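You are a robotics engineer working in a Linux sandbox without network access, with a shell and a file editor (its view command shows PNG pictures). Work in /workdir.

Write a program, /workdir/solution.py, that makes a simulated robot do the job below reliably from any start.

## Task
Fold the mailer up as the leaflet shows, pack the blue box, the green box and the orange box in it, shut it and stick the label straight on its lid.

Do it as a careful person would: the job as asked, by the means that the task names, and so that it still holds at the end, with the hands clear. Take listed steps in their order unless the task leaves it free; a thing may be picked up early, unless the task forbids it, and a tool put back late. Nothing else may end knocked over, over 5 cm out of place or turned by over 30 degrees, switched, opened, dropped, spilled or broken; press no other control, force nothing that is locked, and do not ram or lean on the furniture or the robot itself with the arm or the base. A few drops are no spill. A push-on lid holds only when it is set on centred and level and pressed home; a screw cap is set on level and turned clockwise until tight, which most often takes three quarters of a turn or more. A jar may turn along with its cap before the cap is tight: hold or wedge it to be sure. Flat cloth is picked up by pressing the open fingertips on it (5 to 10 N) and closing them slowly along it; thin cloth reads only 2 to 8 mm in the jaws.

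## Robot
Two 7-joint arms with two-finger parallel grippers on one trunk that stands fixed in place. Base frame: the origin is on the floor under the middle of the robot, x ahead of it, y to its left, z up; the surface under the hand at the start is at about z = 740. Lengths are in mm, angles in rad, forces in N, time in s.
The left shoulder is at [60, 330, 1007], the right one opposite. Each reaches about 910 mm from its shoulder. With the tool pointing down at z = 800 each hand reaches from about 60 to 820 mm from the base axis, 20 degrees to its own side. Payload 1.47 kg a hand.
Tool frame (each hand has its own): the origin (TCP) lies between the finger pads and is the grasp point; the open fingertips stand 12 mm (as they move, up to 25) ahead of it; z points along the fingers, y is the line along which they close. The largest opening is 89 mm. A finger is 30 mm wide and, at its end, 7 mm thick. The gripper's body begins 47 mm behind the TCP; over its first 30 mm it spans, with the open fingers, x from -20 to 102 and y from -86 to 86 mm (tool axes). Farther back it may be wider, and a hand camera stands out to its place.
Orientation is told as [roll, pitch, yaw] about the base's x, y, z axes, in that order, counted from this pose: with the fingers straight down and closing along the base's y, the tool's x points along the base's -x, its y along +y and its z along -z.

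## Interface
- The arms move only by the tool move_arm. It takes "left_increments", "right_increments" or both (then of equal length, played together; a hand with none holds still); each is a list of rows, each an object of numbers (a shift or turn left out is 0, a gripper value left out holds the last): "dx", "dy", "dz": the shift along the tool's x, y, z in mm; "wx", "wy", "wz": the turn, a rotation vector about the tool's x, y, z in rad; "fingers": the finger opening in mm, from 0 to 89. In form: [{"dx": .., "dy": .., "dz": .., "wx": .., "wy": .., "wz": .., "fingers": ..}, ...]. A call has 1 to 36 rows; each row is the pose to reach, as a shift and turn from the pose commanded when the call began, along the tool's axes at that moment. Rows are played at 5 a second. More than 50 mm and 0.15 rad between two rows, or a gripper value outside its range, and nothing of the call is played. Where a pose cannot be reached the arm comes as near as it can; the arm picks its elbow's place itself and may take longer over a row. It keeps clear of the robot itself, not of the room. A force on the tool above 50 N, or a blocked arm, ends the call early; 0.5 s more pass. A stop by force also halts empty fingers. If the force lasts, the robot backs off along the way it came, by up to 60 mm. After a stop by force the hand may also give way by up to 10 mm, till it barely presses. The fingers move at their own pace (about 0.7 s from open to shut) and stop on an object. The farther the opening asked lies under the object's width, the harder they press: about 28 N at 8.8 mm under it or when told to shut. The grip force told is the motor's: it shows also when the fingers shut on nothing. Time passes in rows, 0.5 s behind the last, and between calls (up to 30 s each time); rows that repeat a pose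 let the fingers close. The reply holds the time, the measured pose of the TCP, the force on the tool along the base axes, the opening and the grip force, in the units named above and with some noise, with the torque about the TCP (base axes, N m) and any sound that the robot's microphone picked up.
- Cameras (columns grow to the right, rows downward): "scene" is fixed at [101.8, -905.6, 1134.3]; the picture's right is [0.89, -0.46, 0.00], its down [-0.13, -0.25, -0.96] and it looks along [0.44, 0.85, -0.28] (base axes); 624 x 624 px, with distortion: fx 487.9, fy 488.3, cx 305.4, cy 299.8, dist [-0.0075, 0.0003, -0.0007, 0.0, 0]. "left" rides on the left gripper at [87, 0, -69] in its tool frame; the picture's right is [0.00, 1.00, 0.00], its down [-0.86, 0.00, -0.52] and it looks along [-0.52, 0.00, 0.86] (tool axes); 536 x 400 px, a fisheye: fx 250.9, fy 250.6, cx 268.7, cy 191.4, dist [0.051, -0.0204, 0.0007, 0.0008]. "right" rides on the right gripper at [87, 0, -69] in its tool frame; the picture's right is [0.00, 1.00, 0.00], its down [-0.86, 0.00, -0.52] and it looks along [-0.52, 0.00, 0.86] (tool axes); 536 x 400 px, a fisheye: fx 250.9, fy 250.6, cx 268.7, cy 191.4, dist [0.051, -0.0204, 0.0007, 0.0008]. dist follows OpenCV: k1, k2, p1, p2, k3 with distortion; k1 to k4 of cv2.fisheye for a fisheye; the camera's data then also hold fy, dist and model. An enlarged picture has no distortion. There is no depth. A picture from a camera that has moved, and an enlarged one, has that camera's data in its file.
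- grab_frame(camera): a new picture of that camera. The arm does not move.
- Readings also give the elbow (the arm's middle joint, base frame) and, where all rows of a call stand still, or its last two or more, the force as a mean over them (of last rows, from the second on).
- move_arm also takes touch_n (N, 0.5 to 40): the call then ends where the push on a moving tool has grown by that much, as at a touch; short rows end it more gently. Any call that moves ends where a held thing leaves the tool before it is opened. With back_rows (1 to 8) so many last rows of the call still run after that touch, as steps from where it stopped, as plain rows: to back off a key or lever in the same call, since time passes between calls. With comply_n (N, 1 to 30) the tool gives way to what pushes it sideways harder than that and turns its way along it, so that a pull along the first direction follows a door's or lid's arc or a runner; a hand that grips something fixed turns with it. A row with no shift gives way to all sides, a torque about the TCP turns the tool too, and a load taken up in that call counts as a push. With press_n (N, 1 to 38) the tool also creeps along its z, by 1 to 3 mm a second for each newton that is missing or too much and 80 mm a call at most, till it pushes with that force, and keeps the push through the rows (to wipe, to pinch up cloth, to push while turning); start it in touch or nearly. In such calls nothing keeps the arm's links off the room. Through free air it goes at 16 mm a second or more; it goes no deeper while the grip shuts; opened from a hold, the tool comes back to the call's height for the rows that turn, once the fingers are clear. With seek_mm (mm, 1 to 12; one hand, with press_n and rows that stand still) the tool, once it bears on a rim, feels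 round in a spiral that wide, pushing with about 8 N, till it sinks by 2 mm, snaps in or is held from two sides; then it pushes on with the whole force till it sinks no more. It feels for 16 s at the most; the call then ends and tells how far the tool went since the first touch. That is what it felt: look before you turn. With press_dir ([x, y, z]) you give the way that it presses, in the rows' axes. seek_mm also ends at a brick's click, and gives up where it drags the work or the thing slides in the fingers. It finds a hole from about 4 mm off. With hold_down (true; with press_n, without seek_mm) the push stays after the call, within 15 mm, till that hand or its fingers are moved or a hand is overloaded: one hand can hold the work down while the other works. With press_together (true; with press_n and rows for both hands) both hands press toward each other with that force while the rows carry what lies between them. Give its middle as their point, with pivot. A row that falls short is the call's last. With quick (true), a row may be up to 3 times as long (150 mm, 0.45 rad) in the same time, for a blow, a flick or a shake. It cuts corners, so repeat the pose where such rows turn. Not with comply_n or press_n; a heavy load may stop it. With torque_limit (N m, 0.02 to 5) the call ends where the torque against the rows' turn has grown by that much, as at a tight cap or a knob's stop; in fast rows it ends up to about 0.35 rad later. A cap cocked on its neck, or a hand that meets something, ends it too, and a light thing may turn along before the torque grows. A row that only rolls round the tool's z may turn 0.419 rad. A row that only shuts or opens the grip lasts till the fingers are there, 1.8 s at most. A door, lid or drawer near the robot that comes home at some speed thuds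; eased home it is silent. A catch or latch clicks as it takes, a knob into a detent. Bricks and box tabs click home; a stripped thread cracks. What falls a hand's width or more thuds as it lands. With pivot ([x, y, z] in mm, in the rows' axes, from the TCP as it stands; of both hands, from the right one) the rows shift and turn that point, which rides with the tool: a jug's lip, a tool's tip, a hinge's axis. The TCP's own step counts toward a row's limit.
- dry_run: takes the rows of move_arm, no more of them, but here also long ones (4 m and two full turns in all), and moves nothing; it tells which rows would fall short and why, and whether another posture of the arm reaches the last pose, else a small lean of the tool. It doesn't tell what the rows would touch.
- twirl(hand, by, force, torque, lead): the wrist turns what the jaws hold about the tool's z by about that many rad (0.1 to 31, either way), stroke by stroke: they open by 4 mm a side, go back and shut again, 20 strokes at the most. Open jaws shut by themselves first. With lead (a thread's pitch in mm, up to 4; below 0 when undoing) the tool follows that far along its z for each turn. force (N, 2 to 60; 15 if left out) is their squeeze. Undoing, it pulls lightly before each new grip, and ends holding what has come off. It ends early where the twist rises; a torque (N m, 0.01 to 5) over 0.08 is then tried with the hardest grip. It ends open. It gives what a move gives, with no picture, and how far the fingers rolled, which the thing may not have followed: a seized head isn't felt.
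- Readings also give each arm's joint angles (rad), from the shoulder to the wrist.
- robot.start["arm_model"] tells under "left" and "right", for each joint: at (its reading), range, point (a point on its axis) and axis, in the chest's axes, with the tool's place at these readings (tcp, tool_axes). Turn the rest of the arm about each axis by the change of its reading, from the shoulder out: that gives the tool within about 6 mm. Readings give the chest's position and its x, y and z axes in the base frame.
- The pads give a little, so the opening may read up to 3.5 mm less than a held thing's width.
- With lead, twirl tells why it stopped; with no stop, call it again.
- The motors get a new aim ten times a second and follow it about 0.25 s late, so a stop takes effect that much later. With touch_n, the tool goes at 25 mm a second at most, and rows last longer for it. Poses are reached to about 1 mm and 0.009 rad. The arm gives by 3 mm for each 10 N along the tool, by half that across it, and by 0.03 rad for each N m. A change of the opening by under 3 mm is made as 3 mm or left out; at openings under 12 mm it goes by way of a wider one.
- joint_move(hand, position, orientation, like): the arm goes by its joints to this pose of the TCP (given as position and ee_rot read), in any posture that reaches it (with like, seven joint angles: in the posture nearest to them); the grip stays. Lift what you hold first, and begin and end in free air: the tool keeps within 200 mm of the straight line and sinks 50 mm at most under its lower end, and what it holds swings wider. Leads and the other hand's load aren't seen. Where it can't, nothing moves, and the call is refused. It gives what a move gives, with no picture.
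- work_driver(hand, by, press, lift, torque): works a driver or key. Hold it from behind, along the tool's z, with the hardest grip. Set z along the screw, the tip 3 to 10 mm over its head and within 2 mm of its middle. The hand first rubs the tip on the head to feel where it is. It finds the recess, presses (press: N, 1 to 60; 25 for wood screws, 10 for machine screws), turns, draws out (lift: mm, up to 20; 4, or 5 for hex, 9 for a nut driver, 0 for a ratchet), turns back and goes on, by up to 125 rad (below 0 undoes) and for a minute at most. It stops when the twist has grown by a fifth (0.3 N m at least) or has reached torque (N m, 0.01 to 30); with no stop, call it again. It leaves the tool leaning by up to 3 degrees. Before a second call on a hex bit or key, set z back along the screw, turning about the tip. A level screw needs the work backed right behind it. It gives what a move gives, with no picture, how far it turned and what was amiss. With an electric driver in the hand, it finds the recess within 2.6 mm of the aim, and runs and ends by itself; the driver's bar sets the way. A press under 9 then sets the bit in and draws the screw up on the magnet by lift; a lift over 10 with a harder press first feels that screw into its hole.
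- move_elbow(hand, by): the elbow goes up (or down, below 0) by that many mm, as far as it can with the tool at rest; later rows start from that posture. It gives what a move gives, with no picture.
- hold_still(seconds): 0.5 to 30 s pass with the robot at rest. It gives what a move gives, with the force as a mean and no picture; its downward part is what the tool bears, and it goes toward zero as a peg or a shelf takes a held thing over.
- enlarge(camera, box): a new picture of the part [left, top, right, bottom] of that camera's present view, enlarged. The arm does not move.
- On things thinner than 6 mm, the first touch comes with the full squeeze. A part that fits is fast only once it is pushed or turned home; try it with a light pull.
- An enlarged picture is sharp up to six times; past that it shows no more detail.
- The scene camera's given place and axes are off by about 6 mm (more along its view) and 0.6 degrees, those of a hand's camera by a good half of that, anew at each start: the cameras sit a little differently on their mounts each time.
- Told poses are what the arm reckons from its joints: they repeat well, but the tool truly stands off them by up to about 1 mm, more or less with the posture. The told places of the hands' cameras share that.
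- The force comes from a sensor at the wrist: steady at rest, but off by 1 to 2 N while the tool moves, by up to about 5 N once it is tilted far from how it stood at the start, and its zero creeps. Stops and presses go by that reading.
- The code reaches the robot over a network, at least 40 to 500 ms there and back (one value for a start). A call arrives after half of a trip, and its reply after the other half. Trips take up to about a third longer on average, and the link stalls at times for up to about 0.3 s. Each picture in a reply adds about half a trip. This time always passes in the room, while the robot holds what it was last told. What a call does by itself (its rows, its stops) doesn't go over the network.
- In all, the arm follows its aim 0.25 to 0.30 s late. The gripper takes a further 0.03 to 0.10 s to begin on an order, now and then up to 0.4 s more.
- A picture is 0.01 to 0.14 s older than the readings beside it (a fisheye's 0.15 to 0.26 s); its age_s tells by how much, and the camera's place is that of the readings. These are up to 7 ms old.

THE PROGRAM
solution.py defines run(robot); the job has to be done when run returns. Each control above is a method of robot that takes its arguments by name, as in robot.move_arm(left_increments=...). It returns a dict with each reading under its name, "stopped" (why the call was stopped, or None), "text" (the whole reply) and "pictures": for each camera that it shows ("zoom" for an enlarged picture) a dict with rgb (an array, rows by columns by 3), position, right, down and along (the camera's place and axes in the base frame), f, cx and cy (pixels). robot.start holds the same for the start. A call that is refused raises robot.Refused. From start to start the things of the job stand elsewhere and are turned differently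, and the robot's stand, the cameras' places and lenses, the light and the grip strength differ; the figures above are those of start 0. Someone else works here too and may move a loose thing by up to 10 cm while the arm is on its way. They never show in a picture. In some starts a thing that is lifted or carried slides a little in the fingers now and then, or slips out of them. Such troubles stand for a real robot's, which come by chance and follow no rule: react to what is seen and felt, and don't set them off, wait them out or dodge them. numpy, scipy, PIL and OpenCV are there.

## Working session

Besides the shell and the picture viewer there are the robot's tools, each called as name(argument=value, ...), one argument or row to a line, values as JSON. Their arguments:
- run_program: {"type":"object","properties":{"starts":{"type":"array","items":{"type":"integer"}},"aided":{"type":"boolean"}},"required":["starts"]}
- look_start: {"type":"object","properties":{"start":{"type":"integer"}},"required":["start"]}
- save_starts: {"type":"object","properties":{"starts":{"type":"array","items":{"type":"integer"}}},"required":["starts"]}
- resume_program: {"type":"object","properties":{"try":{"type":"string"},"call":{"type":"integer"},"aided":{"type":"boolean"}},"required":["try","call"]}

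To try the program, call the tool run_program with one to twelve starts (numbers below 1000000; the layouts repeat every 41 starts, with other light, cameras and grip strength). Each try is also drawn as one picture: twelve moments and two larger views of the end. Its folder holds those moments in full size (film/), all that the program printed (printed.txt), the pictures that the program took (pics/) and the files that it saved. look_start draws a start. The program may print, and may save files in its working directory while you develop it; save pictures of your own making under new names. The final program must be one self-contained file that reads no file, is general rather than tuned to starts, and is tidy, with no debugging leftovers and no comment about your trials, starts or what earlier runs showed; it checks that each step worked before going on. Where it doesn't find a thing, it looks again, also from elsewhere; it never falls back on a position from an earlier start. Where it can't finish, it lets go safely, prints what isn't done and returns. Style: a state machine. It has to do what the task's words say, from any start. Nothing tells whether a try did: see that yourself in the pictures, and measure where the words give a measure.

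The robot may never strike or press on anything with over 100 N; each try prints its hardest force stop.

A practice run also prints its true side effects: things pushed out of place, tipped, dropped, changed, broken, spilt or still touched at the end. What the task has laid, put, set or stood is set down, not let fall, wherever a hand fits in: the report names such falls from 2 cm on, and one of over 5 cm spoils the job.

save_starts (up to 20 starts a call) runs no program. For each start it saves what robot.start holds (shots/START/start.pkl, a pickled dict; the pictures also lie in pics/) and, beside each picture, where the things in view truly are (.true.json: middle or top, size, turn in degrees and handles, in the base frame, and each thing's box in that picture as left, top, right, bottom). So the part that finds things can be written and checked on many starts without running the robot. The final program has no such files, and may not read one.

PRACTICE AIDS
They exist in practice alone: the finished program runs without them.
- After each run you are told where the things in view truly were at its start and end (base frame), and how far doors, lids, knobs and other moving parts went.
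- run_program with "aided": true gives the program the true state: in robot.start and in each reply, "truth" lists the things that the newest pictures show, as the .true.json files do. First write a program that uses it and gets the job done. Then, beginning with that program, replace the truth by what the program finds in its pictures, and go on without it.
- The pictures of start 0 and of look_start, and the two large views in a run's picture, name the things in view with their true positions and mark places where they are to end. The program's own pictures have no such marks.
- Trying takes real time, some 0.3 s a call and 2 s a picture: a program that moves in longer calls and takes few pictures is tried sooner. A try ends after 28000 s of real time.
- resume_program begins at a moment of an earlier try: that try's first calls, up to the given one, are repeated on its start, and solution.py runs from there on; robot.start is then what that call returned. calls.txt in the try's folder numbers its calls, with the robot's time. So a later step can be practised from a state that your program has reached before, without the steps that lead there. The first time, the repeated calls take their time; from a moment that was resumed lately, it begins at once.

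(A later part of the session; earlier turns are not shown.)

```bash
cd /workdir && wc dev/src/*.py && cat dev/mk.sh
```

```text
  423  2244 17079 dev/src/a_core.py
  376  2406 18884 dev/src/b_sight.py
  226  1318  9715 dev/src/c_plan.py
  573  2982 28058 dev/src/d_job.py
 1598  8950 73736 total
#!/bin/bash
# mk.sh [STOP state|-] [run call]   builds solution.py with the debug wrapper
cd /workdir; cat dev/src/*.py dev/dbg.py > solution.py
[ -n "$1" ] && [ "$1" != - ] && echo "STOP = [k for k in STATES if '$1' in k][0]" >> solution.py
[ -n "$2" ] && echo "RESUME = ($3, *$(cat runs/$2/state$(printf %03d $3).txt))" >> solution.py
[ -f dev/extra.py ] && cat dev/extra.py >> solution.py
python -m pyflakes solution.py 2>/dev/null | grep -v redefinition | head; python -c "exec(open('/workdir/solution.py').read().replace(\"open('log.txt', 'w')\",'0').replace(\"open('trace.txt', 'w')\",'0'))"
```

```bash
cd /workdir && cat dev/src/a_core.py
```

```text
"""Fold a one-piece mailer, pack three boxes in it, shut it and label it.

Lengths are in mm and angles in degrees (joint angles in rad). The table frame is the base
frame lowered onto the table top. The mailer frame has its origin under the middle of the
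mailer's base, x to the right and y toward the lid; `side` is +1 for right and -1 for left.
"""
import itertools
from typing import NamedTuple

import cv2
import numpy as np
from scipy.optimize import least_squares
from scipy.spatial.transform import Rotation

TABLE_Z = 740.0
TRAVEL_Z = 320.0
HAND = {1: 'right', -1: 'left'}
SIDE = {'right': 1, 'left': -1}
OTHER = {'right': 'left', 'left': 'right'}


class Trouble(Exception):
    """A step did not work out."""


# ---------------------------------------------------------------- geometry

def vec(*v):
    return np.array(v, float)


def sin(a):
    return np.sin(np.radians(a))


def cos(a):
    return np.cos(np.radians(a))


def wrap(a):
    return (a + 180) % 360 - 180


def turn(axis, angle):
    return Rotation.from_rotvec(np.radians(angle) * np.asarray(axis, float)).as_matrix()


X, Y, Z = np.eye(3)
DOWN = np.diag([-1.0, 1, -1])


class Pose(NamedTuple):
    """Place and axes of a tool, and its finger opening."""
    p: np.ndarray
    R: np.ndarray
    gap: float

    def shift(self, *d):
        return self._replace(p=self.p + d)

    def up(self, d):
        return self.shift(0, 0, d)

    def above(self, z=TRAVEL_Z):
        return self.up(max(0, z - self.p[2]))

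    def back(self, d):
        return self.shift(*-d * self.R[:, 2])

    def jaws(self, gap):
        return self._replace(gap=gap)

    def about(self, centre, R):
        return Pose(centre + R @ (self.p - centre), R @ self.R, self.gap)

    def on(self, side):
        """The pose itself for the right side, its mirror image for the left."""
        flip = np.diag([side, 1.0, 1])
        return Pose(flip @ self.p, flip @ self.R @ np.diag([1.0, side, 1]), self.gap)


class Frame(NamedTuple):
    """A frame that lies on the table."""
    x: float
    y: float
    yaw: float

    @property
    def R(self):
        return turn(Z, self.yaw)

    @property
    def origin(self):
        return vec(self.x, self.y, 0)

    def points(self, points):
        return np.asarray(points, float) @ self.R.T + self.origin

    def local(self, points):
        return (points - self.origin) @ self.R

    def out(self, pose):
        return Pose(self.points(pose.p), self.R @ pose.R, pose.gap)

    def into(self, pose):
        return Pose(self.local(pose.p), self.R.T @ pose.R, pose.gap)

    def toward(self, other, share):
        return Frame(*(np.array(self) + share * (np.array(other) - self)))

    def off(self, other):
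        """Distance and turn between two frames."""
        return np.hypot(self.x - other.x, self.y - other.y), abs(wrap(self.yaw - other.yaw))


TABLE = Frame(0, 0, 0)


def between(a, b, step, angle):
    """How many rows of at most that step and angle (rad) lead from pose a to pose b."""
    swing = Rotation.from_matrix(b.R @ a.R.T).magnitude()
    return max(1, int(np.ceil(max(np.linalg.norm(b.p - a.p) / step, swing / angle) - 1e-6)))


def blend(a, b, count):
    swing = Rotation.from_matrix(b.R @ a.R.T).as_rotvec()
    shares = np.arange(1, count + 1) / count
    return [Pose(a.p + (b.p - a.p) * k, Rotation.from_rotvec(swing * k).as_matrix() @ a.R, b.gap) for k in shares]


# ---------------------------------------------------------------- the gripper

def reach(gap):
    """How far the fingertips stand ahead of the TCP."""
    return np.sqrt(55 ** 2 - (gap / 2 - 9.03) ** 2) - 30


def aim(camera, lean_x=0.0, lean_y=0.0):
    """Tool axes: fingers down, camera toward -x turned by `camera`, the hand's top leaning toward +x and +y."""
    return turn(X, -lean_y) @ turn(Y, lean_x) @ turn(Z, camera) @ DOWN


def leaning(bearing, lean, camera):
    """Tool axes with the hand's top leaning toward a bearing."""
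    return turn((-sin(bearing), cos(bearing), 0), lean) @ turn(Z, camera) @ DOWN


def tips(point, R, gap=0.0, pad=None):
    """Pose with the middle between the fingertips at a point, or the tip of the pad that lies toward `pad`."""
    across = 0 if pad is None else np.sign(R[:, 1] @ pad) * gap / 2
    return Pose(point - R @ vec(0, across, reach(gap)), R, gap)


FINGERS = np.array([(sx * x, sy * y, -z) for sx in (1, -1) for sy in (1, -1) for x, y, z in
                    [(12, 6, 0)] + [(16, 6, z) for z in range(4, 46)] + [(8.5, 11.5, z) for z in range(5, 46)]])


def poke(point, normal, R):
    """Pose in which the shut fingers' ends touch the plane through a point; the normal looks at the hand."""
    ends = FINGERS[FINGERS[:, 2] >= -5] @ R.T
    return tips(point - normal * (ends @ normal).min(), R)


def stroke(edge, along, normal, depth, R):
    """Pose in which the shut fingers touch a flap's face, `depth` in from its free edge."""
    body = FINGERS @ R.T
    return tips(edge - along * depth + normal * (1.5 - (body[body @ along <= depth] @ normal).min()), R)


# ---------------------------------------------------------------- the arms

SHOULDER = vec(60, -330, 1007 - TABLE_Z)
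JOINTS = np.array([(0, 0, 0), (0, 0, 0), (0, 0, 293), (52.5, 0, 293), (-25, 0, 635.5), (-25, 0, 635.5), (-101, 0, 732.5)])
TCP, TOOL_AXES = vec(-101, 0, 882.4), np.diag([-1.0, -1, 1])
LOWEST, HIGHEST = vec(-3.05, -2.02, -3.05, -0.05, -3.05, -1.65, -3.05), vec(3.05, 2.05, 3.05, 3.15, 3.05, 3.1, 3.05)
MIRROR = np.diag([1.0, -1, 1])
RADII = vec(*[60] * 3, *[55] * 9, *[48] * 3, 45, 45, 30)
SEEDS = np.array([(*upper, 2, *wrist, roll)
                  for upper in ((-1.1, 1, 1.3), (-0.4, 0.6, 1), (0.5, 0.3, 0), (1.3, 0.6, -0.8))
                  for wrist in ((0, 0.8), (1.6, 0.9), (-1.6, 0.9), (1.6, -0.9), (-1.6, -0.9), (0, -0.6))
                  for roll in (-2, 0, 2)])


def chain(Q):
    """Tool place and axes, joint axes and joint points of the right arm, for each row of joint angles."""
    R, t = np.tile(np.eye(3), (len(Q), 1, 1)), SHOULDER
    axes, points = np.empty((2, len(Q), 7, 3))
    for i, joint in enumerate(JOINTS):
        k, u, v = (1, 2, 0) if i % 2 else (2, 0, 1)
        axes[:, i], points[:, i] = R[:, :, k], R @ joint + t
        c, s = np.cos(Q[:, i, None]), np.sin(Q[:, i, None])
        R[:, :, u], R[:, :, v] = R[:, :, u] * c + R[:, :, v] * s, R[:, :, v] * c - R[:, :, u] * s
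        t = points[:, i] - R @ joint
    return R @ TCP + t, R @ TOOL_AXES, axes, points


def solve(Q, pose, rounds):
    """Bring each posture to the pose by the least joint motion; also tells by how much each falls short."""
    for i in range(rounds + 1):
        p, R, axes, points = chain(Q)
        error = np.c_[(pose.p - p) / 300, Rotation.from_matrix(pose.R @ R.transpose(0, 2, 1)).as_rotvec()]
        if i == rounds:
            return Q, 300 * np.linalg.norm(error, axis=1)
        J = np.concatenate([np.cross(axes, p[:, None] - points) / 300, axes], 2)
        step = (J @ np.linalg.solve(J.transpose(0, 2, 1) @ J + 1e-3 * np.eye(6), error[..., None]))[..., 0]
        Q = np.clip(Q + step * np.minimum(1, 0.4 / (abs(step).max(1, keepdims=True) + 1e-9)), LOWEST, HIGHEST)


def balls(Q):
    """Centres of the balls (RADII) that stand for an arm, from its foot to its camera."""
    p, R, axes, points = chain(Q)
    shoulder, elbow, wrist = points[:, 0], points[:, 3], points[:, 4]
    bend, flange = wrist - 200 * axes[:, 4], points[:, 6] - 97 * axes[:, 6]
    links = ((shoulder - 267 * Z, shoulder, (0.3, 0.65, 1)), (shoulder, elbow, (0.3, 0.55, 0.8, 1)),
             (elbow, bend, (0.5, 1)), (bend, wrist, (0.33, 0.66, 1)), (flange, p, (0, 0.2, 0.4, 0.6)))
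    centres = [a + (b - a) * k for a, b, shares in links for k in shares]
    return np.stack(centres + [p - 75 * R[:, :, 2], p + R @ vec(92, 0, -80)], 1)


def strain(Q, short, other):
    """How badly each posture suits: out of reach, near joint limits, itself, the other arm or the table."""
    def room(a, ra, b, rb):
        return (np.linalg.norm(a[:, :, None] - b[:, None], axis=-1) - ra[:, None] - rb).min((1, 2))

    def over(value, limit):
        return np.maximum(0, value - limit)

    arm = balls(Q)
    own = room(arm[:, 10:], RADII[10:], arm[:, :6], RADII[:6])
    mate = room(arm[:, 3:14], RADII[3:14], other[None], RADII)
    height = (arm[:, 4:12, 2] - RADII[4:12]).min(1)
    return (np.minimum(short, 60) + 12 * over(0.35, np.minimum(Q - LOWEST, HIGHEST - Q)).sum(1)
            + over(40, own) / 5 + over(50, mate) / 8 + over(150, height) / 30
            + over(abs(Q[:, 2]), 1) / 2 + over(abs(Q[:, 4]), 1.2) / 2 + over(-0.4, Q[:, 1]) * 2)


def postures(hand, path, other, now=None):
    """Postures at the path's first pose and the strain of following it from each.

    `other` holds the other arm's joint angles. With `now`, the first posture is the one that rows lead to.
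    """
    if hand == 'left':
        path = [Pose(MIRROR @ q.p, MIRROR @ q.R @ MIRROR, q.gap) for q in path]
    other = balls(np.array([other]))[0] @ MIRROR

    def follow(Q, poses):
        worst = np.zeros(len(Q))
        for a, b in zip([poses[0], *poses], poses):
            for pose in blend(a, b, between(a, b, 50, 0.2)):
                Q, short = solve(Q, pose, 4)
                worst = np.maximum(worst, strain(Q, short, other))
        return Q, worst

    first, lead = solve(SEEDS, path[0], 30)[0], np.zeros(1)
    if now is not None:
        p, R, _, _ = chain(np.array([now]))
        led, lead = follow(np.array([now]), [Pose(p[0], R[0], 0), path[0]])
        first = np.vstack([led, first])
    cost = follow(first, path)[1]
    cost[0] = max(cost[0], lead[0])
    return first, cost


def overhead(hand, pose, z=TRAVEL_Z):
    """A pose of the table frame raised to a height, and drawn in where the arm would not reach that far."""
    pose = pose.above(z)
    out = pose.back(250).p - SHOULDER * (1, SIDE[hand], 1)
    length = np.hypot(*out[:2])
    excess = np.clip(length - np.sqrt(max(685 ** 2 - out[2] ** 2, 0)), 0, 120)
    return pose.shift(*-out[:2] * excess / length, 0)


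REST = Pose(vec(340, -450, TRAVEL_Z + 20), aim(0), 89)
RESTING = solve(SEEDS[-17:-16], REST, 30)[0][0]


class Hands:
    """Moves the two hands through poses that are given in `frame`."""

    def __init__(self, robot):
        self.robot, self.frame = robot, TABLE
        self.reply = robot.start if 'left_position' in robot.start else robot.hold_still(seconds=0.5)
        self.aim = {hand: self.read(hand) for hand in OTHER}
        self.trust = dict.fromkeys(OTHER, 2)
        self.clicks = 0

    def read(self, hand):
        """The measured pose in the table frame."""
        R = Rotation.from_euler('xyz', self.reply[hand + '_ee_rot']).as_matrix() @ DOWN
        return Pose(self.reply[hand + '_position'] - TABLE_Z * Z, R, self.gap(hand))

    def gap(self, hand):
        return self.reply[hand + '_finger_gap']

    def joints(self, hand):
        return self.reply[hand + '_joint angles']

    def force(self, hand):
        return self.frame.R.T @ self.reply[hand + '_contact_force']

    def at(self, hand):
        """The commanded pose."""
        return self.frame.into(self.aim[hand])

    def place(self, hand):
        """The measured pose."""
        return self.frame.into(self.read(hand))

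    def adopt(self, hand):
        self.aim[hand], self.trust[hand] = self.read(hand).jaws(self.aim[hand].gap), 0

    def track(self, hand):
        """Rows count from the commanded pose, which is never told: correct its estimate whenever the hand is free."""
        aim, now = self.aim[hand], self.read(hand)
        if np.linalg.norm(self.force(hand)) < 3:
            shift, swing = now.p - aim.p, Rotation.from_matrix(now.R @ aim.R.T).as_rotvec()
            lost = np.linalg.norm(shift) > 4 or np.linalg.norm(swing) > 0.05
            if lost or now.p[2] > 100:
                self.trust[hand] = 1 if lost else min(self.trust[hand] + 1, 8)
                k = 1 / self.trust[hand]
                self.aim[hand] = Pose(aim.p + k * shift, Rotation.from_rotvec(k * swing).as_matrix() @ aim.R, aim.gap)

    def send(self, rows, **options):
        """One call of move_arm; tells how many rows were played, or 0 when a touch ended it."""
        for hand, poses in rows.items():
            p, R, _ = self.aim[hand]
            options[hand + '_increments'] = [
                dict(zip(('dx', 'dy', 'dz', 'wx', 'wy', 'wz', 'fingers'), map(float, (
                    *R.T @ (q.p - p), *Rotation.from_matrix(R.T @ q.R).as_rotvec(), np.clip(q.gap, 0, 89)))))
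                for q in poses]
        self.reply = self.robot.move_arm(**options)
        text, stop = self.reply['text'], self.reply['stopped'] or ''
        self.clicks += 'click' in text
        for hand, poses in rows.items():
            self.aim[hand] = poses[-1]
            if stop or 'out of reach' in text:
                self.adopt(hand)
            else:
                self.track(hand)
        if 'left the tool' in stop:
            return int(stop.split('row ')[1].split()[0])
        if 'as was asked' in stop:
            return 0
        if stop:
            raise Trouble('the arm was stopped: ' + stop)
        for hand, poses in rows.items():
            if np.linalg.norm(self.aim[hand].p - poses[-1].p) > 12 and 'out of reach' in text:
                raise Trouble(f'the {hand} hand cannot reach')
        return len(poses)

    def play(self, paths, step=40, angle=0.13, **options):
        """Lead hands through their poses together; tells whether a touch ended it."""
        rows, last = {hand: [] for hand in paths}, dict(self.aim)
        for i in range(max(map(len, paths.values()))):
            goal = {hand: self.frame.out(path[min(i, len(path) - 1)]) for hand, path in paths.items()}
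            count = max(between(last[hand], goal[hand], step, angle) for hand in paths)
            for hand in paths:
                rows[hand] += blend(last[hand], goal[hand], count)
            last = goal
        while all(rows.values()):
            played = self.send({hand: poses[:36] for hand, poses in rows.items()}, **options)
            if not played:
                return True
            rows = {hand: poses[played:] for hand, poses in rows.items()}
            for hand, poses in rows.items():
                if poses and between(self.aim[hand], poses[0], 49, 0.145) > 1:
                    poses[:1] = blend(self.aim[hand], poses[0], between(self.aim[hand], poses[0], step, angle))
        return False

    def go(self, hand, *poses, **options):
        return self.play({hand: poses}, **options)

    def grip(self, hand, gap):
        self.go(hand, *[self.at(hand).jaws(gap)] * 3)
        return self.gap(hand)

    def wait(self, seconds):
        self.reply = self.robot.hold_still(seconds=seconds)

    def effort(self, hand, path, other=RESTING):
        """The least strain with which a hand can follow a path, and the posture for it."""
        path = [self.frame.out(q) for q in path]
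        Q, cost = postures(hand, [overhead(hand, path[0]), *path], other)
        return cost.min(), Q[cost.argmin()]

    def over(self, hand, pose, z=TRAVEL_Z):
        return self.frame.into(overhead(hand, self.frame.out(pose), z))

    def fly(self, hand, pose, *later):
        """Go over the top to a pose, in a posture that suits the poses to come."""
        if self.aim[hand].p[2] < TRAVEL_Z - 5:
            self.go(hand, *[self.over(hand, self.at(hand), z) for z in (130, TRAVEL_Z)], step=48)
        path = [self.frame.out(q) for q in (self.over(hand, pose), pose, *later)]
        Q, cost = postures(hand, path, self.joints(OTHER[hand]), self.joints(hand))
        if cost[0] > cost.min() + 0.7 or between(self.aim[hand], path[0], np.inf, 2.8) > 1:
            for like in Q[1 + np.argsort(cost[1:])[:6]]:
                try:
                    self.reply = self.robot.joint_move(
                        hand=hand, position=(path[0].p + TABLE_Z * Z).tolist(), like=like.tolist(),
                        orientation=Rotation.from_matrix(path[0].R @ DOWN).as_euler('xyz').tolist())
                except self.robot.Refused:
                    continue
                self.adopt(hand)
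                break
        self.go(hand, *[self.over(hand, pose, z) for z in (TRAVEL_Z, 130)], pose, step=48)

    def feel(self, hand, pose, depth=4):
        """Come down on a surface; tells by how much it lies above the pose."""
        self.go(hand, pose.up(30), pose.up(5))
        self.go(hand, pose.up(-depth), step=1.5, touch_n=1.5)
        return self.place(hand).p[2] - pose.p[2]

    def press(self, hand, pose, force):
        """From a pose that about touches, bear down with about that force."""
        self.go(hand, pose.up(6), pose.up(6))
        idle, depth = self.force(hand)[2], force / 4
        for _ in range(4):
            self.go(hand, pose.up(-depth), step=4)
            missing = force - (self.force(hand)[2] - idle)
            if missing < 0.15 * force:
                return
            depth += min(missing / 2.2, 7)
        raise Trouble('nothing bears the hand')
```

```bash
cd /workdir && cat dev/src/b_sight.py
```

```text
# ---------------------------------------------------------------- the mailer's blank

def rectangle(x0, x1, y0, y1):
    return [(x0, y0), (x1, y0), (x1, y1), (x0, y1)]


def make_panels():
    """name: (parent, point on the hinge, hinge axis, outline in the flat blank)."""
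    ear = np.array([(90, 54.3), (133.5, 54.3), (137.5, 58.3), (137.5, 103.5), (112.5, 118), (90, 119.3)])
    wing = np.array([(82, 125), (91, 126), (100, 129), (113, 136), (126, 148), (143, 167), (143, 193), (82, 214)])
    inner = np.array([(171, -48.7), (239.5, -45.8), (239.5, 45.8), (171, 48.7)])
    tuck = [(-78, 222.1), (78, 222.1), (78, 270), (73, 281), (62, 286), (-62, 286), (-73, 281), (-78, 270)]
    panels = {'base': (None, (0, 0), X, rectangle(-93.2, 93.2, -51.5, 51.5)),
              'front': ('base', (0, -51.5), -X, rectangle(-90, 90, -122.2, -51.5)),
              'back': ('base', (0, 51.5), X, rectangle(-90, 90, 51.5, 122.4)),
              'lid': ('back', (0, 122.4), X, rectangle(-82, 82, 122.4, 222.1)),
              'tuck': ('lid', (0, 222.1), X, tuck)}
    for side, hand in HAND.items():
        for name, parent, hinge, outline in (
                ('front ear', 'front', 90, ear * (1, -1)), ('back ear', 'back', 90, ear), ('wing', 'lid', 82, wing),
                ('outer', 'base', 93.2, rectangle(93.2, 164.3, -52.8, 52.8)),
                ('top', hand + ' outer', 164.3, rectangle(164.3, 171, -48.7, 48.7)), ('inner', hand + ' top', 171, inner)):
            panels[f'{hand} {name}'] = (parent, (side * hinge, 0), -side * Y, np.array(outline) * (side, 1))
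    return panels


def sample_outline(outline, spacing=5):
    """Points along a convex outline, the outward normals there, and which of them are clear of the corners."""
    outline = np.c_[outline, np.full(len(outline), 1.5)]
    points, normals, clear = [], [], []
    for a, b in zip(outline, np.roll(outline, -1, 0)):
        length = np.linalg.norm(b - a)
        normal = np.cross(b - a, Z) / length
        for k in np.linspace(0, 1, int(length / spacing) + 1, endpoint=False):
            points.append(a + (b - a) * k)
            normals.append(normal * np.sign(normal @ (a - outline.mean(0))))
            clear.append(min(k, 1 - k) * length > 3)
    return np.array(points), np.array(normals), np.array(clear)


PANELS = make_panels()
EDGES = {name: sample_outline(panel[3]) for name, panel in PANELS.items()}


def fold(angles):
    """Each panel's turn and shift from its place in the flat blank."""
    placed = {None: (np.eye(3), np.zeros(3))}
    for name, (parent, point, axis, _) in PANELS.items():
        R, t = placed[parent]
        if angles.get(name):
            hinge, bend = vec(*point, 1.5), turn(axis, angles[name])
            R, t = R @ bend, t + R @ (hinge - bend @ hinge)
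        placed[name] = R, t
    return placed


def outlines(angles):
    placed = fold(angles)
    return {name: points @ placed[name][0].T + placed[name][1] for name, (points, _, _) in EDGES.items()}


# ---------------------------------------------------------------- pictures

CAMERA_PLACE = vec(87, 0, -69)
CAMERA_AXES = np.array([(0, 1, 0), (-0.855, 0, -0.518), (-0.518, 0, 0.855)])
MOUNT_SPREAD = vec(4, 4, 4, 0.006, 0.006, 0.006)


def lookup(image, pixels, fill=0):
    flat = pixels.reshape(-1, pixels.shape[-2], 2).astype(np.float32)
    found = cv2.remap(image.astype(np.float32), flat, None, cv2.INTER_LINEAR, borderValue=fill)
    return found.reshape(pixels.shape[:-1])


class View:
    """A hand camera's picture, white-balanced on the gripper's own body and sorted by colour."""

    def __init__(self, picture, hand, gap, mount):
        self.hand, self.mount = hand, mount
        self.place = picture['position'] - TABLE_Z * Z
        self.axes = np.array([picture[key] for key in ('right', 'down', 'along')])
        self.focal, self.centre = vec(picture['f'], picture['fy']), vec(picture['cx'], picture['cy'])
        self.dist = picture['dist']
        rgb = cv2.GaussianBlur(picture['rgb'].astype(np.float32), (0, 0), 0.7) + 2
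        body = rgb[-25:, 140:-140].reshape(-1, 3)
        log = np.log(rgb / np.median(body / body[:, 1:2], 0))
        self.grey = np.exp(log.mean(2))
        self.red, self.blue = log[..., 0] - log[..., 1], log[..., 2] - log[..., 1]
        self.valid = self.open_field(gap)
        self.table = self.coloured((-0.36, -0.035), (-0.1, 0.22))
        self.level = np.median(self.grey[self.table]) if self.table.any() else 100
        self.table &= (self.grey > 0.45 * self.level) & (self.grey < 1.7 * self.level)
        self.card = self.coloured((-0.03, 0.42), (-0.6, -0.15))

    def coloured(self, red, blue):
        return self.valid & (self.red > red[0]) & (self.red < red[1]) & (self.blue > blue[0]) & (self.blue < blue[1])

    def open_field(self, gap):
        """The part of the picture that neither the lens's rim nor the gripper hides."""
        mask = np.zeros(self.grey.shape, np.uint8)
        cv2.circle(mask, tuple(self.centre.astype(int).tolist()), 285, 1, -1)
        tip = reach(gap)
        parts = [[(x, side * y, z) for x in (-17, 17) for y, z in (
            (gap / 2 - 1, tip + 1), (gap / 2 + 13, tip + 1), (gap / 2 + 14, tip - 30), (gap / 2 - 1, tip - 50),
            (gap / 2 + 36, tip - 50), (gap / 2 + 36, -70), (12, -70))] for side in (1, -1)]
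        parts.append([(x, y, z) for x in (-22, 22) for y in np.linspace(-50, 50, 7) for z in (-45, -90)])
        for part in parts:
            pixels = self.lens((np.array(part) - CAMERA_PLACE) @ CAMERA_AXES.T)
            cv2.fillConvexPoly(mask, cv2.convexHull(pixels.astype(np.int32)), 0)
        return mask > 0

    def lens(self, rays):
        radius = np.hypot(rays[..., 0], rays[..., 1]) + 1e-9
        angle = np.minimum(np.arctan2(radius, rays[..., 2]), 1.7)
        bent = angle * np.polyval([*self.dist[::-1], 1], angle ** 2)
        return rays[..., :2] * (bent / radius)[..., None] * self.focal + self.centre

    def project(self, points, mount=None):
        """Pixels of points in the table frame; `mount` corrects the camera's told place and axes."""
        mount = self.mount if mount is None else mount
        rays = (points - self.place) @ self.axes.T - mount[:3]
        return self.lens(rays - np.cross(mount[3:], rays))

    def flat(self, image, grid, z=0.0):
        """An image's values at a grid of places on a level plane."""
        return lookup(image, self.project(grid + z * Z))


class Map:
    """A square grid over the table."""

    def __init__(self, x0, x1, y0, y1, cell):
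        self.corner, self.cell = vec(x0, y0), cell
        x, y = np.meshgrid(np.arange(x0, x1, cell), np.arange(y0, y1, cell))
        self.grid = np.stack([x, y, 0 * x], -1).astype(float)

    def cells(self, points):
        return (points[..., :2] - self.corner) / self.cell

    def paint(self, polygons):
        image = np.zeros(self.grid.shape[:2], np.uint8)
        for polygon in polygons:
            cv2.fillPoly(image, [np.round(self.cells(polygon) * 16).astype(np.int32)], 1, shift=4)
        return image

    def match(self, evidence, stencil, yaws):
        """The frame at which a stencil (a function of the yaw, centred) best fits the evidence, and its score."""
        best = -np.inf, None
        for yaw in yaws:
            kernel = stencil(yaw).astype(np.float32)
            score = cv2.filter2D(evidence.astype(np.float32), -1, kernel / abs(kernel).sum(), borderType=cv2.BORDER_CONSTANT)
            if score.max() > best[0]:
                best = score.max(), Frame(*self.grid.reshape(-1, 3)[score.argmax(), :2], yaw)
        return best


def crossings(profile, offsets, level):
    """Where each profile (a row) falls through its level, nearest to offset 0; nan where it does not."""
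    high = profile - level
    falls = (high[:, :-1] > 0) & (high[:, 1:] <= 0)
    spots = offsets[:-1] + (offsets[1] - offsets[0]) * high[:, :-1] / np.where(falls, high[:, :-1] - high[:, 1:], 1)
    spots = np.where(falls, spots, np.inf)
    found = spots[np.arange(len(spots)), abs(spots).argmin(1)]
    return np.where(np.isfinite(found), found, np.nan)


def unit(v):
    return v / (np.linalg.norm(v, axis=-1, keepdims=True) + 1e-9)


# ---------------------------------------------------------------- finding the mailer

def spot_mailer(views, angles, guess=None):
    """The mailer's rough place, from its silhouette as the cameras throw it on the table."""
    area, stamp = Map(100, 950, -600, 600, 5), Map(-400, 401, -400, 400.1, 5)
    evidence = np.clip(sum(view.flat(2.0 * view.card - view.valid, area.grid) for view in views), -1, 1)
    shapes = list(outlines(angles).values())
    eye = views[0].place - (guess or Frame(*views[0].place[:2], 0)).origin

    def stencil(yaw):
        turned = [shape @ turn(Z, yaw).T for shape in shapes]
        inside = stamp.paint([eye + (p - eye) * eye[2] / np.maximum(eye[2] - p[:, 2:], 80) for p in turned])
        ring = cv2.dilate(inside, np.ones((9, 9), np.uint8)) - inside
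        return inside / inside.sum() - ring / ring.sum()

    return area.match(evidence, stencil, np.arange(-180, 180, 4) if guess is None else guess.yaw + np.arange(-24, 25, 3))


def mailer_edges(view, frame, angles, span):
    """Points of the blank that show against the table, with where the picture has them and their normals there."""
    placed, found = fold(angles), []
    cover = np.zeros(view.card.shape, np.uint8)
    for shape in outlines(angles).values():
        cv2.fillPoly(cover, [np.round(view.project(frame.points(shape)) * 16).astype(np.int32)], 1, shift=4)
    offsets = np.arange(-span, span + 0.1, 0.5)
    for name, (points, normals, clear) in EDGES.items():
        R, t = placed[name]

        def pixels(p):
            return view.project(frame.points(p @ R.T + t))

        points, normals = points[clear], normals[clear]
        middle = pixels(points)
        along = unit(pixels(points + np.cross(normals, Z)) - middle)
        out = np.c_[along[:, 1], -along[:, 0]]
        out *= np.sign(((pixels(points + normals) - middle) * out).sum(1))[:, None]
        points = points + 1.5 * Z * np.sign(((pixels(points + Z) - middle) * out).sum(1))[:, None]
        middle = pixels(points)
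        spot = crossings(lookup(view.red - view.blue, middle[:, None] + offsets[:, None] * out[:, None]), offsets, 0.2)
        edge = middle + np.nan_to_num(spot)[:, None] * out
        good = (np.isfinite(spot) & (lookup(cover, middle + 3 * out) + lookup(cover, middle + 6 * out) == 0)
                & (lookup(view.card, edge - 3.5 * out) > 0.5) & (lookup(view.table, edge + 4 * out) > 0.3))
        if good.any():
            found.append((view, name, points[good], edge[good], out[good]))
    return found


def fit_mailer(views, frame, angles, free=(), calibrate=False):
    """Refine the mailer's place, the `free` hinge angles and, if asked, the cameras' mounts, on its edges.

    Gives the place, the angles and the number of edge points that agree.
    """
    mounts = {view.hand: view.mount for view in views} if calibrate else {}
    expected = vec(*[angles.get(name, 0) for name in free])
    state = np.r_[frame, 0, expected, np.ravel(list(mounts.values()))]

    def unpack(state):
        return (Frame(*state[:3]), {**angles, **dict(zip(free, state[4:]))},
                dict(zip(mounts, state[4 + len(free):].reshape(-1, 6))))

    def misses(state, edges):
        frame, angles, trial = unpack(state)
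        placed, errors = fold(angles), []
        for view in views:
            mine = [edge for edge in edges if edge[0] is view]
            if mine:
                points = np.vstack([p @ placed[name][0].T + placed[name][1] for _, name, p, _, _ in mine])
                seen, out = (np.vstack([edge[i] for edge in mine]) for i in (3, 4))
                errors.append(((view.project(frame.points(points), trial.get(view.hand)) - seen) * out).sum(1) + state[3])
        return np.concatenate(errors)

    def residuals(state, edges, scale):
        errors = misses(state, edges) / scale
        return np.r_[np.sign(errors) * np.sqrt(np.log1p(errors ** 2)), 3 * state[3], (state[4:4 + len(free)] - expected) / 15,
                     (state[4 + len(free):].reshape(-1, 6) / MOUNT_SPREAD).ravel()]

    for span, scale in ((14, 4), (8, 2), (5, 1), (3.5, 0.7)):
        edges = [edge for view in views for edge in mailer_edges(view, *unpack(state)[:2], span)]
        if sum(len(edge[2]) for edge in edges) < 20:
            return frame, angles, 0
        state = least_squares(residuals, state, args=(edges, scale), x_scale='jac', max_nfev=12).x
        for hand, mount in unpack(state)[2].items():
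            mounts[hand][:] = mount
    return (*unpack(state)[:2], int((abs(misses(state, edges)) < 1.2).sum()))


def eye(target, bearing, elevation, distance):
    """Pose whose camera looks at a target from a bearing, with the open fingers on the far side."""
    R = leaning(bearing, 58.8 - elevation, bearing - 180)
    camera = target + distance * vec(cos(bearing) * cos(elevation), sin(bearing) * cos(elevation), sin(elevation))
    return Pose(camera - R @ CAMERA_PLACE, R, 89)


# ---------------------------------------------------------------- finding the boxes, the label and free room

BOXES = {'green': (vec(70, 40, 16), (-0.6, -0.8)),
         'orange': (vec(60, 38, 16), (1.0, 0.0)),
         'blue': (vec(84, 42, 17), (-0.5, 0.87))}
LABEL_Z = 60.0
BEARINGS = np.array([(cos(a), sin(a)) for a in range(0, 360, 15)])


def patches(image, area):
    """The places of each box-sized patch that stands out of an image at some level."""
    for level in (0.12, 0.19, 0.27, 0.36):
        mask = cv2.morphologyEx((image > level).astype(np.uint8), cv2.MORPH_OPEN, np.ones((2, 2), np.uint8))
        for bridge in (24, 16):
            joined = cv2.dilate(mask, np.ones((int(bridge / area.cell),) * 2, np.uint8))
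            _, blobs, stats, _ = cv2.connectedComponentsWithStats(joined)
            for blob in np.flatnonzero((stats[:, 4] * area.cell ** 2 > 2500) & (stats[:, 4] * area.cell ** 2 < 12000)):
                points = area.grid[(blobs == blob) & (mask > 0)][:, :2] - area.cell / 2
                if len(points) * area.cell ** 2 > 500:
                    yield points


def spot_box(view, name, area, floor=0.0):
    """How well a box shows (lower is better), its frame and its extents there: it may lie on a long side."""
    size, hue = BOXES[name]
    level, best = floor + 12, (np.inf, None, None)
    band = np.array([(x, y, floor + size[2]) for x in range(-24, 25, 4) for y in (-4, 0, 4)])
    for points in patches(view.flat(view.valid * (hue[0] * view.red + hue[1] * view.blue), area.grid, level), area):
        support = (points @ BEARINGS.T).max(0) + area.cell / 2
        centre, sides, slant = cv2.minAreaRect(points.astype(np.float32))
        for extents in (size, size[[0, 2, 1]]):
            corners = np.array(list(itertools.product((-0.5, 0.5), (-0.5, 0.5), (0, 1)))) * extents + floor * Z

            def misses(state):
                rays = Frame(*state[:3]).points(corners) - view.place
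                thrown = view.place + rays * (level - view.place[2]) / rays[:, 2:]
                return np.r_[(thrown[:, :2] @ BEARINGS.T).max(0) + state[3] - support, 2.5 * state[3]]

            fit = least_squares(misses, (*centre, slant + 90 * (sides[1] > sides[0]), 0), max_nfev=10)
            frame = Frame(*fit.x[:3])
            white = np.median(lookup(np.hypot(view.red, view.blue), view.project(frame.points(band)))) < 0.15
            error = np.sqrt(np.mean(fit.fun ** 2)) + (0 if white and extents is size else 1.5)
            if error < best[0]:
                best = error, frame, extents
    return best


def spot_label(view, area, level=LABEL_Z):
    """The frame of the label (y from the barcode to the address) that lies at a level, or None."""
    white = view.coloured((-0.09, 0.12), (-0.14, 0.1)) & (view.grey > 1.25 * view.level)
    stamp = Map(-60, 61, -60, 61, area.cell)

    def stencil(yaw):
        x, y, _ = np.moveaxis(stamp.grid @ turn(Z, yaw), -1, 0)
        paper, code = (abs(x) < 28) & (abs(y) < 38), (abs(x) < 18) & (abs(y + 20) < 7)
        margin = paper & ((abs(x) > 22) | (abs(y + 6) < 4) | (abs(y + 35) < 3) | (abs(y - 23) < 3))
        ring = ~paper & (abs(x) < 36) & (y > -46) & ((y < 38) | ((y < 44) & (abs(x) > 23)))
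        return margin / margin.sum() - 0.8 * ring / ring.sum() - 0.2 * code / code.sum()

    score, frame = area.match(view.flat(white, area.grid, level), stencil, np.arange(-180, 180, 6))
    if score < 0.3:
        return None
    points, normals, clear = sample_outline(rectangle(-28, 28, -38, 38), 2.5)
    keep = clear & ((points[:, 1] < 37) | (abs(points[:, 0]) > 22))
    points, normals = points[keep] * (1, 1, 0) + level * Z, normals[keep]
    for span in (7, 4):
        offsets = np.arange(-span, span + 0.1, 0.25)
        profile = lookup(view.grey, view.project(frame.points(points[:, None] + offsets[:, None] * normals[:, None])))
        bright, dark = profile[:, :len(offsets) // 2 + 4].max(1), profile[:, -1]
        spot = crossings(profile, offsets, (bright + dark)[:, None] / 2)
        good = np.isfinite(spot) & (bright > 1.2 * dark)
        if good.sum() < 30:
            return None
        seen = frame.points(points[good] + spot[good, None] * normals[good])
        fit = least_squares(lambda v: ((Frame(*v[:3]).local(seen) - points[good]) * normals[good]).sum(1) - v[3],
                            (*frame, 0), loss='cauchy', f_scale=0.5)
        frame = Frame(*fit.x[:3])
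    return frame if (abs(fit.fun) < 1).sum() >= 30 else None


def footprint(frame, x0, x1, y0, y1):
    return frame.points([(*corner, 0) for corner in rectangle(x0, x1, y0, y1)])


def box_footprint(frame, extents, margin=0):
    x, y = extents[:2] / 2 + margin
    return footprint(frame, -x, x, -y, y)


def box_outline(frame, extents):
    return sample_outline(box_footprint(frame, extents)[:, :2])[0]


ROOM = Map(100, 1000, -700, 700, 5)


def distances(blocked):
    """For each cell of ROOM, how far the nearest blocked cell is."""
    return ROOM.cell * cv2.distanceTransform((blocked == 0).astype(np.uint8), cv2.DIST_L2, 5)


def obstacles(views, loose, label):
    """Cells of ROOM that hold something other than bare table and the `loose` footprints.

    Near the robot the pictures show what lies below the table's edge, so there only the trunk and the feeder count.
    """
    bare, seen = (sum(view.flat(getattr(view, kind), ROOM.grid) for view in views) for kind in ('table', 'valid'))
    known = cv2.dilate(ROOM.paint(loose), np.ones((5, 5), np.uint8))
    blocked = (bare <= 0.34 * seen) & (known == 0) & (ROOM.grid[..., 0] > 380)
    blocked = cv2.morphologyEx(blocked.astype(np.uint8), cv2.MORPH_OPEN, np.ones((2, 2), np.uint8))
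    return blocked | ROOM.paint([footprint(label, -38, 38, -38, 115)]) | (ROOM.grid[..., 0] < 180)
```

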